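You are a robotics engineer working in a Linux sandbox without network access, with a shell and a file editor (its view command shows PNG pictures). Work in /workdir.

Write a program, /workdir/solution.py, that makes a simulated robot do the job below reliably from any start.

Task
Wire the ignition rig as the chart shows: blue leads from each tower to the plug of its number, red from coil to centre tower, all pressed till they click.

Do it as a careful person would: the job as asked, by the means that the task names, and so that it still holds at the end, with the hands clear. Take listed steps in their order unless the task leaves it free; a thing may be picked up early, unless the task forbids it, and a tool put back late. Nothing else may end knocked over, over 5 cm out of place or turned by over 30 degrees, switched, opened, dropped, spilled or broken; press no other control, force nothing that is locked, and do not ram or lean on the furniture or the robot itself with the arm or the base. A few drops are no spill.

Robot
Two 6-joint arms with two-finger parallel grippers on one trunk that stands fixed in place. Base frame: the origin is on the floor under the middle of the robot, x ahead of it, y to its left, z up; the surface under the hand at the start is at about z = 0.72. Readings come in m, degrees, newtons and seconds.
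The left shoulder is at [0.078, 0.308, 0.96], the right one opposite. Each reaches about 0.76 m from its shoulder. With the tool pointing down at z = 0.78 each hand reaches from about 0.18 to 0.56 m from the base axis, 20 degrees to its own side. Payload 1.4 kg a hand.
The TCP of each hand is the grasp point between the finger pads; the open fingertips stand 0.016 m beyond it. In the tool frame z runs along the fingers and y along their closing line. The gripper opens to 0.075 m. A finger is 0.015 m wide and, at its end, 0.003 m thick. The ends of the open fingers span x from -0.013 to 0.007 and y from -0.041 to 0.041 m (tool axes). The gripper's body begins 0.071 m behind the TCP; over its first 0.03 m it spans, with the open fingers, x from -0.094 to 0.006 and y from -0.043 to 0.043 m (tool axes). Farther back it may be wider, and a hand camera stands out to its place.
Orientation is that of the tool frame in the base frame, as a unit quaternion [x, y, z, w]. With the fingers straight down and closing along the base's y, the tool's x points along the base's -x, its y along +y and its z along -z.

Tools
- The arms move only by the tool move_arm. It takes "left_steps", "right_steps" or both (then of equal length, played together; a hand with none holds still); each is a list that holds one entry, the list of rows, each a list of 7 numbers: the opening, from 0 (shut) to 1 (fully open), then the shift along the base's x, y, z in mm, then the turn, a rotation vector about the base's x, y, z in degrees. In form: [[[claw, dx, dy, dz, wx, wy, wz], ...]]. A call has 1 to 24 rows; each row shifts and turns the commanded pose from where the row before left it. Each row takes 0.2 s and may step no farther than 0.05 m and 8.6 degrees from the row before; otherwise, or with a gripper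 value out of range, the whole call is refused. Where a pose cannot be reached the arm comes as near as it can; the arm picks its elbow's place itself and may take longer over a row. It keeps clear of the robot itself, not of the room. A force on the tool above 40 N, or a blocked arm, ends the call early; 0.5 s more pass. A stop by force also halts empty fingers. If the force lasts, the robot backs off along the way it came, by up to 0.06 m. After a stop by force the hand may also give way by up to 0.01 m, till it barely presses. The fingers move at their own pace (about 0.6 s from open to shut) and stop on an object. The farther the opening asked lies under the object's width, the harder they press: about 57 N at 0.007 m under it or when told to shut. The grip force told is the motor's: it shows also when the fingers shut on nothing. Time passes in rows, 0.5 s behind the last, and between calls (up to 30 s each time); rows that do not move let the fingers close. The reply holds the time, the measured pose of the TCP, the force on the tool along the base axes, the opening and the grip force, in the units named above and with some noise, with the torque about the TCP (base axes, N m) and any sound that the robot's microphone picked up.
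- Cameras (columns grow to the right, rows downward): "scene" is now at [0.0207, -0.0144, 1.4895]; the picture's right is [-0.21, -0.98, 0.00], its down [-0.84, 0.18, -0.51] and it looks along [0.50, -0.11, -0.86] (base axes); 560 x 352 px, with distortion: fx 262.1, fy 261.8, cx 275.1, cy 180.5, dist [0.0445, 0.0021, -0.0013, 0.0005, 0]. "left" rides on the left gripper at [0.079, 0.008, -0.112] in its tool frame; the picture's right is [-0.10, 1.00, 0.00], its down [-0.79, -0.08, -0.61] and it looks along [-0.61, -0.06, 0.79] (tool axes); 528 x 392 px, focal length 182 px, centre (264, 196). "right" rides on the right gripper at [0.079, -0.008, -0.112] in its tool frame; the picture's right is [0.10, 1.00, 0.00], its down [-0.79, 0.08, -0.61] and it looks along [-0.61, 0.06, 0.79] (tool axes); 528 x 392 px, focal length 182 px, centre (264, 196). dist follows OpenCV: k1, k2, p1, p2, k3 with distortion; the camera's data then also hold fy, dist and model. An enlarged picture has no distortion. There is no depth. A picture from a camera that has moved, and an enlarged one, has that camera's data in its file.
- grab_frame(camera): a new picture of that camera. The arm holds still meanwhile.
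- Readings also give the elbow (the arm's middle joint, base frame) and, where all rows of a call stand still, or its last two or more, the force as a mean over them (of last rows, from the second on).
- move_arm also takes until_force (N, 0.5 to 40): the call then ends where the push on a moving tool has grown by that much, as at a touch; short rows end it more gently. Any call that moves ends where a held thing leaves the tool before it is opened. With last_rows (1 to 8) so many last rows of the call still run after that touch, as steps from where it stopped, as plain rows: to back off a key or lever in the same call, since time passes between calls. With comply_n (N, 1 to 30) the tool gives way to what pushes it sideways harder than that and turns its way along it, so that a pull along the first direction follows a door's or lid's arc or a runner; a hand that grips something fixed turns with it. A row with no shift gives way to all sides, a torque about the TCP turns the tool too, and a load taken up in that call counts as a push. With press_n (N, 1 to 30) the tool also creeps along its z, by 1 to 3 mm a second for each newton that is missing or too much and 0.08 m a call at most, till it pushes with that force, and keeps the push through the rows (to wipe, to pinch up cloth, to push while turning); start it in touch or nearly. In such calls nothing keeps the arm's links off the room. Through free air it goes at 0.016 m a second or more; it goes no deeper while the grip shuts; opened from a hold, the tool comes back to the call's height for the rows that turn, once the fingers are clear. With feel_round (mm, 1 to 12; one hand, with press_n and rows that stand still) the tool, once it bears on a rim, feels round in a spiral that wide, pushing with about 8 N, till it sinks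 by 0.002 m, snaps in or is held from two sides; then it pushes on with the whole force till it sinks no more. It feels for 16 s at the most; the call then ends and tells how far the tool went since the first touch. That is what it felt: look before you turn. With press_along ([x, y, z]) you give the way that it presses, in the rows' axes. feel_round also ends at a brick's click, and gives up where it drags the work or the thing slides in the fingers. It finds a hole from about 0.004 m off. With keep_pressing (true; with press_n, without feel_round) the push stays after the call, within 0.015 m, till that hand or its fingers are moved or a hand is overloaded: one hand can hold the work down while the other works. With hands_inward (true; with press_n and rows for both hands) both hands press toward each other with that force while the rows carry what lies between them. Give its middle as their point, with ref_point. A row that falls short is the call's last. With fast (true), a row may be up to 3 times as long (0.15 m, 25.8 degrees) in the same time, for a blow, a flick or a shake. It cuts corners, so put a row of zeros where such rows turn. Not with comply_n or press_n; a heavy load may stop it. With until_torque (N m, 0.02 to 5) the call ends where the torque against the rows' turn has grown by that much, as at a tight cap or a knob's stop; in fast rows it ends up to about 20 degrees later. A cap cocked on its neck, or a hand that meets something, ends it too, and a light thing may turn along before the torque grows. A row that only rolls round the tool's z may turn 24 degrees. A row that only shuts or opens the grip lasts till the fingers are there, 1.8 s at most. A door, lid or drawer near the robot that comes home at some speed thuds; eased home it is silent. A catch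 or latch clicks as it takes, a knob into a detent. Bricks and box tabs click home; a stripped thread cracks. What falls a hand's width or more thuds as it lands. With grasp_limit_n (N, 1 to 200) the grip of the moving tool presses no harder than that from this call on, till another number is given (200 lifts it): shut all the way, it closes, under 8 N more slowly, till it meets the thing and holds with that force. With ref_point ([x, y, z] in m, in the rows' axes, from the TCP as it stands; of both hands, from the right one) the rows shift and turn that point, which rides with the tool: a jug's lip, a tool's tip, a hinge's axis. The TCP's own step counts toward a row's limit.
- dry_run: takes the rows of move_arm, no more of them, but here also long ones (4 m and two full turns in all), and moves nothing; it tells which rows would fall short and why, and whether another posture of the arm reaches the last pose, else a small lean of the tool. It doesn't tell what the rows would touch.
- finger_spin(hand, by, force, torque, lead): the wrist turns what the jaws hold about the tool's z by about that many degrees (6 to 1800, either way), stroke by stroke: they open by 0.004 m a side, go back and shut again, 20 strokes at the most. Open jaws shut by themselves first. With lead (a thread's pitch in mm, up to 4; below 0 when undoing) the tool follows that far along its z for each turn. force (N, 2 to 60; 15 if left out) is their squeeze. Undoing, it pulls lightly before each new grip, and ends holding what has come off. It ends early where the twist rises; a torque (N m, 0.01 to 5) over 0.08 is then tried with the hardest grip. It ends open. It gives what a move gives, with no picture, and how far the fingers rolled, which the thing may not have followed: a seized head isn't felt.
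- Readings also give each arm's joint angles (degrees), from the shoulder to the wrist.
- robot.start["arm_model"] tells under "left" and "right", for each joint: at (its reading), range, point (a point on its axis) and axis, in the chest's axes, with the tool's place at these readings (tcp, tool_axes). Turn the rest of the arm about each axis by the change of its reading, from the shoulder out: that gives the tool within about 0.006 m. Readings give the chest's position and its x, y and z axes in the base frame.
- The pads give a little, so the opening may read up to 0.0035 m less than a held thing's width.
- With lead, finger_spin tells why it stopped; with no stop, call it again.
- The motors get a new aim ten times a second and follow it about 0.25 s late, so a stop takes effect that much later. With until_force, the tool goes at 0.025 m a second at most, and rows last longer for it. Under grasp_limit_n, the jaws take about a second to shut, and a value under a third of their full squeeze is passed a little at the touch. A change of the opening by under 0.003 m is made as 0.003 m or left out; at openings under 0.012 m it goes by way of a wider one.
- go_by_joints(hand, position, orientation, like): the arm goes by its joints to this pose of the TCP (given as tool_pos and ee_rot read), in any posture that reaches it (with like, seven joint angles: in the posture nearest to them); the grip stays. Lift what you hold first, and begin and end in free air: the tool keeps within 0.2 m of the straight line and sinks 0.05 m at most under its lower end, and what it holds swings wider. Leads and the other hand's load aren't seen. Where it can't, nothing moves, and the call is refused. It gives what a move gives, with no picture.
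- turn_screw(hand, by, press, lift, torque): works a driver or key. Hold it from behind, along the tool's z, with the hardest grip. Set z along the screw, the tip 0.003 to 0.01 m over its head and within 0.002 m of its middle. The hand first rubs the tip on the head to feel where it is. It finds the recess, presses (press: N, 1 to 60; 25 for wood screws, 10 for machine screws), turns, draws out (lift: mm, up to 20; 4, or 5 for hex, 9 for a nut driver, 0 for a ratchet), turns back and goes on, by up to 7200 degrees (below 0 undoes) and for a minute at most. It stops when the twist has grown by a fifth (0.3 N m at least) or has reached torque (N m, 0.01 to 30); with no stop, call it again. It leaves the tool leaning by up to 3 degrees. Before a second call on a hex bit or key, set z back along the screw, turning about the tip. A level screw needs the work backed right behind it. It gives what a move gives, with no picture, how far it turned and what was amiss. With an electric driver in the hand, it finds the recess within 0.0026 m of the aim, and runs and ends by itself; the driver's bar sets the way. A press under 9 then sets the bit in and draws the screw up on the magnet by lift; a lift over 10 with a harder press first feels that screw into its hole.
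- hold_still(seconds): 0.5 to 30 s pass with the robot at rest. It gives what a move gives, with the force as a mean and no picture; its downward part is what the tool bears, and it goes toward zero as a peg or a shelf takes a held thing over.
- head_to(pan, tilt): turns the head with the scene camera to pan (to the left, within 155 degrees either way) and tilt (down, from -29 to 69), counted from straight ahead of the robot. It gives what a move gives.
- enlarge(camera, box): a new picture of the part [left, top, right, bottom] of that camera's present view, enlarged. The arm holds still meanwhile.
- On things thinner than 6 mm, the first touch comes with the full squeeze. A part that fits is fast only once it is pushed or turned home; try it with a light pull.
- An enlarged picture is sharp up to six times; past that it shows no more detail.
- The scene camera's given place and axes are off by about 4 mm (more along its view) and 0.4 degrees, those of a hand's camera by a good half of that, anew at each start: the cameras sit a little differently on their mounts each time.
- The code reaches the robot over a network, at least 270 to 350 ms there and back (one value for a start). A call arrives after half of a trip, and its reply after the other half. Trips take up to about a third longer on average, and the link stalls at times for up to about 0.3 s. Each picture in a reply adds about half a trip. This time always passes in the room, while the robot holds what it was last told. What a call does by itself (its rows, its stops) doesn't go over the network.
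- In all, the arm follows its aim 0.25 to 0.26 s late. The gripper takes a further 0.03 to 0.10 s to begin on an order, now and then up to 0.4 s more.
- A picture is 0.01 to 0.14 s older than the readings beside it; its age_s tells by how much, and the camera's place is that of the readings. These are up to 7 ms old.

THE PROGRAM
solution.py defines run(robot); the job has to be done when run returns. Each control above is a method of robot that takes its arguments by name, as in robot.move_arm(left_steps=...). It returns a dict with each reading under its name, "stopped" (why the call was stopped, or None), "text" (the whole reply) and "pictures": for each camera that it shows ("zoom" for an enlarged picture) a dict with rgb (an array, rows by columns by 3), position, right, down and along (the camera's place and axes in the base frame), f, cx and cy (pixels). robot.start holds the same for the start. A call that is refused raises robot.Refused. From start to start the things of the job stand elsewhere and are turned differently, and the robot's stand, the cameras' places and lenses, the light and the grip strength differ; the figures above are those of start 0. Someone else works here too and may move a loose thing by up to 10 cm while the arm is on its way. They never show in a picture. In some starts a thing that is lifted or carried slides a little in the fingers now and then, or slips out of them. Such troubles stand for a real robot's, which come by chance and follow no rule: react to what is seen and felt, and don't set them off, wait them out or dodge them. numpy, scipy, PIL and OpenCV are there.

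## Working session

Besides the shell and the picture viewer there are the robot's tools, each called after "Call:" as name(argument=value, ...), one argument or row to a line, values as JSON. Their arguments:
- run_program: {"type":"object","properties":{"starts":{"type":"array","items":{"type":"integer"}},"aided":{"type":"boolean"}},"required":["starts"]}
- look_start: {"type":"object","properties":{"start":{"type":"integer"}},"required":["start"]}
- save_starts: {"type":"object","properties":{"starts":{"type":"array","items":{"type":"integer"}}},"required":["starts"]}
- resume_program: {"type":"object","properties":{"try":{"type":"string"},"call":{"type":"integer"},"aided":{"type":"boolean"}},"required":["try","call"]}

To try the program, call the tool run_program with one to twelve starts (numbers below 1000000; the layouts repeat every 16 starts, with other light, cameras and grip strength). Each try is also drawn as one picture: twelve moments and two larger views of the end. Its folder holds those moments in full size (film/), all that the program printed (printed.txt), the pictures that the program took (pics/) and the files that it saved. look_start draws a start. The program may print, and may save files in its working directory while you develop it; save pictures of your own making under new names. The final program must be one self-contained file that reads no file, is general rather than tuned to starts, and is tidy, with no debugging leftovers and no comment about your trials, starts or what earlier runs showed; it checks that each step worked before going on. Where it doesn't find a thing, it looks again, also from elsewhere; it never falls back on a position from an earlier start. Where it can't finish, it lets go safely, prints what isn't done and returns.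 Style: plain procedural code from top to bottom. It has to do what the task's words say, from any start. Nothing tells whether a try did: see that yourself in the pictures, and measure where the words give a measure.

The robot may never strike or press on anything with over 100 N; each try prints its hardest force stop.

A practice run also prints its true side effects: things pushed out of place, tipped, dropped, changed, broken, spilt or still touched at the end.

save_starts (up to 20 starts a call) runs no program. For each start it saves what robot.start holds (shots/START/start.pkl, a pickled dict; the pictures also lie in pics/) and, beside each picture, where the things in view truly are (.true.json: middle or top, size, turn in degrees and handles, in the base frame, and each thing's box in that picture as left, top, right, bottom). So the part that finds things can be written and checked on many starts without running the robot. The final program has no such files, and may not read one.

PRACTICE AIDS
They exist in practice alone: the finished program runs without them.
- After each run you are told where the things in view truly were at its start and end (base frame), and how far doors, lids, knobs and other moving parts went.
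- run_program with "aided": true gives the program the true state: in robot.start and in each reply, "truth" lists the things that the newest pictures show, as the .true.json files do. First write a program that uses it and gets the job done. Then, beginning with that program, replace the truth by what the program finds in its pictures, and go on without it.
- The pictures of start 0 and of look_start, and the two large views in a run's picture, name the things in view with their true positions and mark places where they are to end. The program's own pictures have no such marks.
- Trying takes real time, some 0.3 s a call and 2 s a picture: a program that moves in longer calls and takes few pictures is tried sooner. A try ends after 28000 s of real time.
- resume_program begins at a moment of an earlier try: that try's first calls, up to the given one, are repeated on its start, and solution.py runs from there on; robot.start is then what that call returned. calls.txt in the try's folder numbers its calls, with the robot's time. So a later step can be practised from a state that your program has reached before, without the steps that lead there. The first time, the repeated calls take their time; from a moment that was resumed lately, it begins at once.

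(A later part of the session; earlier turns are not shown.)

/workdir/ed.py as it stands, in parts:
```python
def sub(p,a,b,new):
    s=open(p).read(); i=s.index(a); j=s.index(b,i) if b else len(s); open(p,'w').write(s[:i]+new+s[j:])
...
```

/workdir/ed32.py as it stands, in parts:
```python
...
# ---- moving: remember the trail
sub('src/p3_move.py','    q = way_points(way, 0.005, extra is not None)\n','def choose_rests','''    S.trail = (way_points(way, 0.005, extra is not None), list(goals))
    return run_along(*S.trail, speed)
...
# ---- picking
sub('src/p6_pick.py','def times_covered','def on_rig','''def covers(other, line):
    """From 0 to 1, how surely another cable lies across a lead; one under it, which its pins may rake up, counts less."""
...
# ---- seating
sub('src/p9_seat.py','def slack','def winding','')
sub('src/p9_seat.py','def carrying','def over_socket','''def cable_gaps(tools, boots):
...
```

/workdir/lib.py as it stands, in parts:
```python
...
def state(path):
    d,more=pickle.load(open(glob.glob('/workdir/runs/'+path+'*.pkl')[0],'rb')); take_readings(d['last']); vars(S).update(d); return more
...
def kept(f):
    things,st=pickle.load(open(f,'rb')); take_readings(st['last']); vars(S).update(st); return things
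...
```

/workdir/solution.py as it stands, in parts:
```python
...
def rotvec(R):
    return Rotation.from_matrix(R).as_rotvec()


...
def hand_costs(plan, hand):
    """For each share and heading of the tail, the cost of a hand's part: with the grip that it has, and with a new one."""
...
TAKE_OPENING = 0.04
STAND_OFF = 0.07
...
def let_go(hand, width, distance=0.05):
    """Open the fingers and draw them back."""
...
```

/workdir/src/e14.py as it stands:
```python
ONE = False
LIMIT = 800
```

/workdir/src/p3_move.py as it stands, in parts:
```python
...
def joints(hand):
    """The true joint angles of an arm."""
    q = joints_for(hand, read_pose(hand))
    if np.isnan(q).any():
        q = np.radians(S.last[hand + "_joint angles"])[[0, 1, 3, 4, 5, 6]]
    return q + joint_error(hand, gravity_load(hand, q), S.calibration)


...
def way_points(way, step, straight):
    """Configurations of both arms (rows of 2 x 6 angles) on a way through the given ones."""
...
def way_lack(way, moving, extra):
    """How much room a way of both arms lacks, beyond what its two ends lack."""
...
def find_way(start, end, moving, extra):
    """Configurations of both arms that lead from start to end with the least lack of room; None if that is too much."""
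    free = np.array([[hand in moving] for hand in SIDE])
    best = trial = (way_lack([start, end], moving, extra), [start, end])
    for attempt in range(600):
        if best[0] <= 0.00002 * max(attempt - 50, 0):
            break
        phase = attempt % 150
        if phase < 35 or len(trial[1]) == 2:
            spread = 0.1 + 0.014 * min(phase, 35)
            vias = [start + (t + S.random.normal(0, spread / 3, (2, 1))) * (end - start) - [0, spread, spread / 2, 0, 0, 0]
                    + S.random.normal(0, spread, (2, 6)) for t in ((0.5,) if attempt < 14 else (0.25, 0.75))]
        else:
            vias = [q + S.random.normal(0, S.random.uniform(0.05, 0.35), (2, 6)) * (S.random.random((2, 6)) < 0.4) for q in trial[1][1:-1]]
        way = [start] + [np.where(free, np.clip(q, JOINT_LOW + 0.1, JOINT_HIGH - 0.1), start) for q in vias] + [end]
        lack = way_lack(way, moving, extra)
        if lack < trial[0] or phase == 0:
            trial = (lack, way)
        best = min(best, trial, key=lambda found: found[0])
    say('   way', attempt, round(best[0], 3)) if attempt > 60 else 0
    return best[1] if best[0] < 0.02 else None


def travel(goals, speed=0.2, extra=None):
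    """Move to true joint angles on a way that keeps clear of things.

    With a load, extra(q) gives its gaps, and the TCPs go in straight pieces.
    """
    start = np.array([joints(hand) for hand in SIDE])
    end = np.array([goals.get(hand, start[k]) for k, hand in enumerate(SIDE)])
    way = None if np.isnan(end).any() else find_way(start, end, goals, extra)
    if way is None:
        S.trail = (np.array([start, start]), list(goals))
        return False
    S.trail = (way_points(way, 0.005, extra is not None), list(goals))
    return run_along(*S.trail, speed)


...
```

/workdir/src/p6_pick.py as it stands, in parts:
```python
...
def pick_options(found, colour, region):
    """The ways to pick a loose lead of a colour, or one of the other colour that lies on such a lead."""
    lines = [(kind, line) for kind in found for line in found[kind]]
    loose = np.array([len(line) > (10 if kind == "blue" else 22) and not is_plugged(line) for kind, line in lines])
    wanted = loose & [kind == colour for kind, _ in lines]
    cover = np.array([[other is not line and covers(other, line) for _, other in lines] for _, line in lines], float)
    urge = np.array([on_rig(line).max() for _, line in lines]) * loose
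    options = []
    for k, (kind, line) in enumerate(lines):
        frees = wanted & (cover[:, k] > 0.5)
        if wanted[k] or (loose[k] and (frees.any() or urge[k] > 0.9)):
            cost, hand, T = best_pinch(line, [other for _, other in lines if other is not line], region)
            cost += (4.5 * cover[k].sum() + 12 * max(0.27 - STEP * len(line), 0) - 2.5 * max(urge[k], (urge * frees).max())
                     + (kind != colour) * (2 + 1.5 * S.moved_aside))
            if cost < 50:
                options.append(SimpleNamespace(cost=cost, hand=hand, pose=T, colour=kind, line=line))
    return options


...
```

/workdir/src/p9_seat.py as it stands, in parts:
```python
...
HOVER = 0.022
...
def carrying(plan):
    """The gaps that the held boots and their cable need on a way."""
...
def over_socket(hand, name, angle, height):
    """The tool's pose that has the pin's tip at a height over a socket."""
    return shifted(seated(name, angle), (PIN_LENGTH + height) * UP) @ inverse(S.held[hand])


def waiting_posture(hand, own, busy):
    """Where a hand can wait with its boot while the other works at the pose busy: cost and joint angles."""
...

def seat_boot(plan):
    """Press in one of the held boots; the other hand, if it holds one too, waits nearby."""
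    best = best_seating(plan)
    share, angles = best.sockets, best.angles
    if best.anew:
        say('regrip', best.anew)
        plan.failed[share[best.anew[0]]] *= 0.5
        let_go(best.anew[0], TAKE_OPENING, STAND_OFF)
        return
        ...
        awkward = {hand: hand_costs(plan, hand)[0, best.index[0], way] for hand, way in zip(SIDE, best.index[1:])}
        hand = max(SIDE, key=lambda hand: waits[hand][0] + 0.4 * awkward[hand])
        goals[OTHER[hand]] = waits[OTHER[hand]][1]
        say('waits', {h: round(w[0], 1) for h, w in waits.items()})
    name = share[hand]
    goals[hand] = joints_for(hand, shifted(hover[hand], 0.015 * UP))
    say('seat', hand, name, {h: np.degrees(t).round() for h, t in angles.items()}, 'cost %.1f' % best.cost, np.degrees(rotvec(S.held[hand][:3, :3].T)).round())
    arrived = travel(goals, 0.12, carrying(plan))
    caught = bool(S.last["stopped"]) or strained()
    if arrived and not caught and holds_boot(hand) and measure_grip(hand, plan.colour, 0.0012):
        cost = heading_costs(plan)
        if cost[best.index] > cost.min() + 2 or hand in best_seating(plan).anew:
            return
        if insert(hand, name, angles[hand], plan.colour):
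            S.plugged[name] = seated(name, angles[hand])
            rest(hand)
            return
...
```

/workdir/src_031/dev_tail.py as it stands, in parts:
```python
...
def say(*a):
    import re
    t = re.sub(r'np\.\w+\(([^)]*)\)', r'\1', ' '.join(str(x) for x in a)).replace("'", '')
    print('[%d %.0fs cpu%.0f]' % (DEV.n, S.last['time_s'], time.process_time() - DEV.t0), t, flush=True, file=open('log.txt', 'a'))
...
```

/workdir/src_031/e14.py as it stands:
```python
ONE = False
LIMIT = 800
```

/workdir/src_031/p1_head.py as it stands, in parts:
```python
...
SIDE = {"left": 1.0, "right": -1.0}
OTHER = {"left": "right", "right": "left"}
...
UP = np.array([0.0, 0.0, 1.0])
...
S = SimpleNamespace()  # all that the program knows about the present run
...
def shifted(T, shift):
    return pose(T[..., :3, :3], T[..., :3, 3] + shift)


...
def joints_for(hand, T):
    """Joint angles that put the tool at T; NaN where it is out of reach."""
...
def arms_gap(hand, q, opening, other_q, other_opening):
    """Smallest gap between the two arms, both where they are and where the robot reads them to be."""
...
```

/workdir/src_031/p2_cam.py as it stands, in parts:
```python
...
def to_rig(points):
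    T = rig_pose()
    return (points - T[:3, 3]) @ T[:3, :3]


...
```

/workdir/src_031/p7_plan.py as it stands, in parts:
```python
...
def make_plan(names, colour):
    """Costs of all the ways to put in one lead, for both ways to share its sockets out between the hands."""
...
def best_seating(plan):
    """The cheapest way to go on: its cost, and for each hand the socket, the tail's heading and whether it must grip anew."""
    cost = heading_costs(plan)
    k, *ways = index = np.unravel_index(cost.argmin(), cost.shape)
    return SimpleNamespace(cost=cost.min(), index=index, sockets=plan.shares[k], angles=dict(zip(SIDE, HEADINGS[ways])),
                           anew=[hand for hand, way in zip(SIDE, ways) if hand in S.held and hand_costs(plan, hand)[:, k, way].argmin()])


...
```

```bash
cd /workdir && cat > t59.py <<'E'
from lib import *
for f in sorted(glob.glob('runs/03[01]_start*/keep_*_pick.pkl')):
    V,found,_=kept(f)
    out=[(6*len(l),to_rig(l).mean(0).round(2).tolist()) for l in found['red'] if len(l)>15 and (to_rig(l).mean(0)[1]<0.2)]
    if out: print(f[5:-9],out)
E
python3 t59.py; cat > t60.py <<'E'
from lib import *
for a in sys.argv[1:]:
    r,s,n=a.split(':')
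    more=state(f'{r}_start{s}/ck_{int(n):04d}')
    plan=make_plan(more['names'],'blue'); best=best_seating(plan)
    share,angles=best.sockets,best.angles
    hover = {hand: over_socket(hand, share[hand], angles[hand], HOVER) for hand in S.held}
    print(a,{h:np.degrees(joints(h)).round() for h in SIDE},{h:np.degrees(angles[h]).round() for h in SIDE})
    for rep in range(2):
      for hand in SIDE:
        w=waiting_posture(OTHER[hand], hover[OTHER[hand]], hover[hand])
        goals={OTHER[hand]:w[1],hand:joints_for(hand, shifted(hover[hand], 0.015 * UP))}
        start = np.array([joints(h) for h in SIDE]); end=np.array([goals[h] for h in SIDE])
        way=find_way(start,end,goals,carrying(plan))
        q=way_points(way or [start,end],0.07,True)
        g=np.array(carrying(plan)(dict(zip(SIDE,(q[:,0],q[:,1])))))
        print('  ',hand,way and round(way_lack(way,goals,carrying(plan)),3),(g.min(1)*1000).round(),'arms',(1000*arms_gap('left',q[:,0],.01,q[:,1],.01).min()).round(),np.degrees(end).round().tolist())
E
python3 t60.py 031:6:191 031:6:377 031:9:216
```

```text
030_start1/keep_0437 [(150, [0.12, -0.03, 0.79])]
031_start8/keep_0317 [(300, [-0.07, 0.18, 0.74])]
031:6:191 {'left': array([ 35.,  14.,  36.,  62.,  92., -58.]), 'right': array([ 41.,   2., 142., -67., 101., -39.])} {'left': np.float64(-100.0), 'right': np.float64(-70.0)}
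   left 0.012 [  2.  54. -34. -10.   8.   0.  12.] arms 37.0 [[58.0, 62.0, 57.0, 1.0, 111.0, -67.0], [-11.0, 55.0, 56.0, 48.0, 65.0, 72.0]]
   right 0.0 [ 37.  12. -34.  23.  24.  10.  14.] arms 48.0 [[48.0, 69.0, 39.0, 3.0, 94.0, -65.0], [-17.0, 39.0, 95.0, 16.0, 54.0, 58.0]]
   left None [ 12.  45. -34.  11.  23. -25. -14.] arms -18.0 [[58.0, 62.0, 57.0, 1.0, 111.0, -67.0], [-6.0, 45.0, 73.0, 24.0, 65.0, 69.0]]
   right 0.0 [ 27.  12. -34.  23.  24.  10.  15.] arms 54.0 [[49.0, 74.0, 38.0, -3.0, 102.0, -76.0], [-17.0, 39.0, 95.0, 16.0, 54.0, 58.0]]
031:6:377 {'left': array([ 28.,  78.,  30., -47.,  44.,  92.]), 'right': array([ 27.,  10.,  53.,  51., 117., -97.])} {'left': np.float64(-110.0), 'right': np.float64(-50.0)}
   left 0.002 [ 95.  -6. -13.  -0.  24.  13.  20.] arms 34.0 [[64.0, 56.0, 94.0, -53.0, 111.0, -85.0], [-9.0, -4.0, 135.0, -11.0, 77.0, 67.0]]
   right 0.0 [ 12.  42. -13.   7.  10.  10.  21.] arms 27.0 [[58.0, 46.0, 83.0, -19.0, 104.0, -77.0], [-14.0, 20.0, 146.0, -46.0, 74.0, 65.0]]
   left 0.003 [109.  12. -13.  -6.  22.  -6.   3.] arms 29.0 [[64.0, 56.0, 94.0, -53.0, 111.0, -85.0], [-15.0, -1.0, 139.0, -21.0, 75.0, 80.0]]
   right 0.0 [ 12.  27. -13.  12.  20.  26.  20.] arms 37.0 [[53.0, 53.0, 85.0, -37.0, 101.0, -80.0], [-14.0, 20.0, 146.0, -46.0, 74.0, 65.0]]
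031:9:216 {'left': array([ 48.,  49.,  63.,   3., 160.,  79.]), 'right': array([ 54.,  21.,  65.,  28., 156., -83.])} {'left': np.float64(-20.0), 'right': np.float64(-30.0)}
   left 0.008 [ 30.  12. -17.  -4.   2.  -5.  10.] arms 23.0 [[24.0, 59.0, 55.0, 41.0, 31.0, 19.0], [3.0, 35.0, 93.0, 32.0, 69.0, 29.0]]
   right 0.019 [ 12.  25. -17.   9.  19.  -5.  10.] arms 16.0 [[21.0, 61.0, 43.0, 56.0, 40.0, 12.0], [4.0, 38.0, 92.0, 25.0, 58.0, 44.0]]
   left 0.002 [ 44.  12. -17.   1.  23.  -5.  13.] arms 32.0 [[24.0, 59.0, 55.0, 41.0, 31.0, 19.0], [-4.0, 44.0, 82.0, 53.0, 58.0, 26.0]]
   right 0.0 [ 12.  30. -17.  12.  18.  -5.  10.] arms 38.0 [[23.0, 46.0, 73.0, 26.0, 31.0, 17.0], [4.0, 38.0, 92.0, 25.0, 58.0, 44.0]]
```

```bash
cd /workdir && cat > ed32b.py <<'E'
from ed import *
rep('src/p6_pick.py','(loose[k] and (frees.any()','(loose[k] and len(line) > 30 and (frees.any()')
rep('src/p3_move.py','''    return best[1] if best[0] < 0.02 else None
''','''    return best
''')
rep('src/p3_move.py','"""Configurations of both arms that lead from start to end with the least lack of room; None if that is too much."""','"""The least lack of room on a way from start to end, and the configurations of both arms on that way."""')
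rep('src/p3_move.py','def travel(goals, speed=0.2, extra=None):','def travel(goals, speed=0.2, extra=None, most_lack=0.02):')
rep('src/p3_move.py','''    way = None if np.isnan(end).any() else find_way(start, end, goals, extra)
    if way is None:
''','''    lack, way = (np.inf, None) if np.isnan(end).any() else find_way(start, end, goals, extra)
    if lack > most_lack:
''')
sub('src/p9_seat.py','def seat_boot','    caught = bool','''def approach(plan, best):
    """Bring one held boot over its socket; the other hand, if it holds one too, waits nearby. Gives the hand and whether it got there."""
    hover = {hand: over_socket(hand, best.sockets[hand], best.angles[hand], HOVER) for hand in S.held}
    first = {hand: 0.4 * hand_costs(plan, hand)[0, best.index[0], way] for hand, way in zip(SIDE, best.index[1:])}
    for most_lack in (0.005, 0.007, 0.012, 0.02) if len(S.held) == 2 else (0.02,):
        hand, goals = next(iter(S.held)), {}
        if len(S.held) == 2:
            waits = {hand: waiting_posture(hand, hover[hand], hover[OTHER[hand]]) for hand in SIDE}
            hand = max(SIDE, key=lambda hand: waits[hand][0] + first[hand])
            goals[OTHER[hand]] = waits[OTHER[hand]][1]
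            first[hand] -= 2
            say('waits', {h: round(w[0], 1) for h, w in waits.items()})
        goals[hand] = joints_for(hand, shifted(hover[hand], 0.015 * UP))
        arrived = travel(goals, 0.12, carrying(plan), most_lack)
        if arrived or S.last["stopped"]:
            break
    return hand, arrived


def seat_boot(plan):
    """Press in one of the held boots, or let go of one that is held too awkwardly."""
    best = best_seating(plan)
    share, angles = best.sockets, best.angles
    if best.anew:
        say('regrip', best.anew)
        plan.failed[share[best.anew[0]]] *= 0.5
        let_go(best.anew[0], TAKE_OPENING, STAND_OFF)
        return
    hand, arrived = approach(plan, best)
    name = share[hand]
    say('seat', hand, name, {h: np.degrees(t).round() for h, t in angles.items()}, 'cost %.1f' % best.cost, np.degrees(rotvec(S.held[hand][:3, :3].T)).round())
''')
E
python3 ed32b.py && sed -n '/^def seat_boot/,/^def unplug/p' src/p9_seat.py && sed -i 's/LIMIT = 800/LIMIT = 2600/' src/e14.py && ./mk.sh src/p[1-9]_*.py src/dev_tail.py src/e14.py && python3 -m pyflakes solution.py 2>&1 | head; python3 -c "
import ast,builtins
src=open('/workdir/solution.py').read(); t=ast.parse(src)
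names={n.id for n in ast.walk(t) if isinstance(n,ast.Name) and isinstance(n.ctx,ast.Store)}|{n.name for n in ast.walk(t) if isinstance(n,(ast.FunctionDef,ast.ClassDef))}|{a.arg for n in ast.walk(t) if isinstance(n,ast.arguments) for a in n.args+[x for x in (n.vararg,n.kwarg) if x]}|{(a.asname or a.name) for n in ast.walk(t) if isinstance(n,(ast.Import,ast.ImportFrom)) for a in n.names}|set(dir(builtins))
print({n.id for n in ast.walk(t) if isinstance(n,ast.Name)}-names)"; df -h /workdir | tail -1; du -sh runs
```

```text
def seat_boot(plan):
    """Press in one of the held boots, or let go of one that is held too awkwardly."""
    best = best_seating(plan)
    share, angles = best.sockets, best.angles
    if best.anew:
        say('regrip', best.anew)
        plan.failed[share[best.anew[0]]] *= 0.5
        let_go(best.anew[0], TAKE_OPENING, STAND_OFF)
        return
    hand, arrived = approach(plan, best)
    name = share[hand]
    say('seat', hand, name, {h: np.degrees(t).round() for h, t in angles.items()}, 'cost %.1f' % best.cost, np.degrees(rotvec(S.held[hand][:3, :3].T)).round())
    caught = bool(S.last["stopped"]) or strained()
    if arrived and not caught and holds_boot(hand) and measure_grip(hand, plan.colour, 0.0012):
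        cost = heading_costs(plan)
        if cost[best.index] > cost.min() + 2 or hand in best_seating(plan).anew:
            return
        if insert(hand, name, angles[hand], plan.colour):
            S.plugged[name] = seated(name, angles[hand])
            rest(hand)
            return
    say('seat failed', arrived, caught, [F(h).round() for h in S.held])
    plan.failed[name] += 3 + 5 * (off_heading(angles[hand]) < 0.4)
    if hand not in S.held:
        rest(hand)
    elif (caught or strained()) and (not retrace() or strained()):
        let_go(hand, TAKE_OPENING, STAND_OFF)


def unplug(name, colour):
python3.13: No module named pyflakes
{'refusal'}
/dev/vda        252G   11G   71G  14% /
9.5G	runs
```

```bash
cd /workdir && cp -r src src_032
```

```text
(no output)
```

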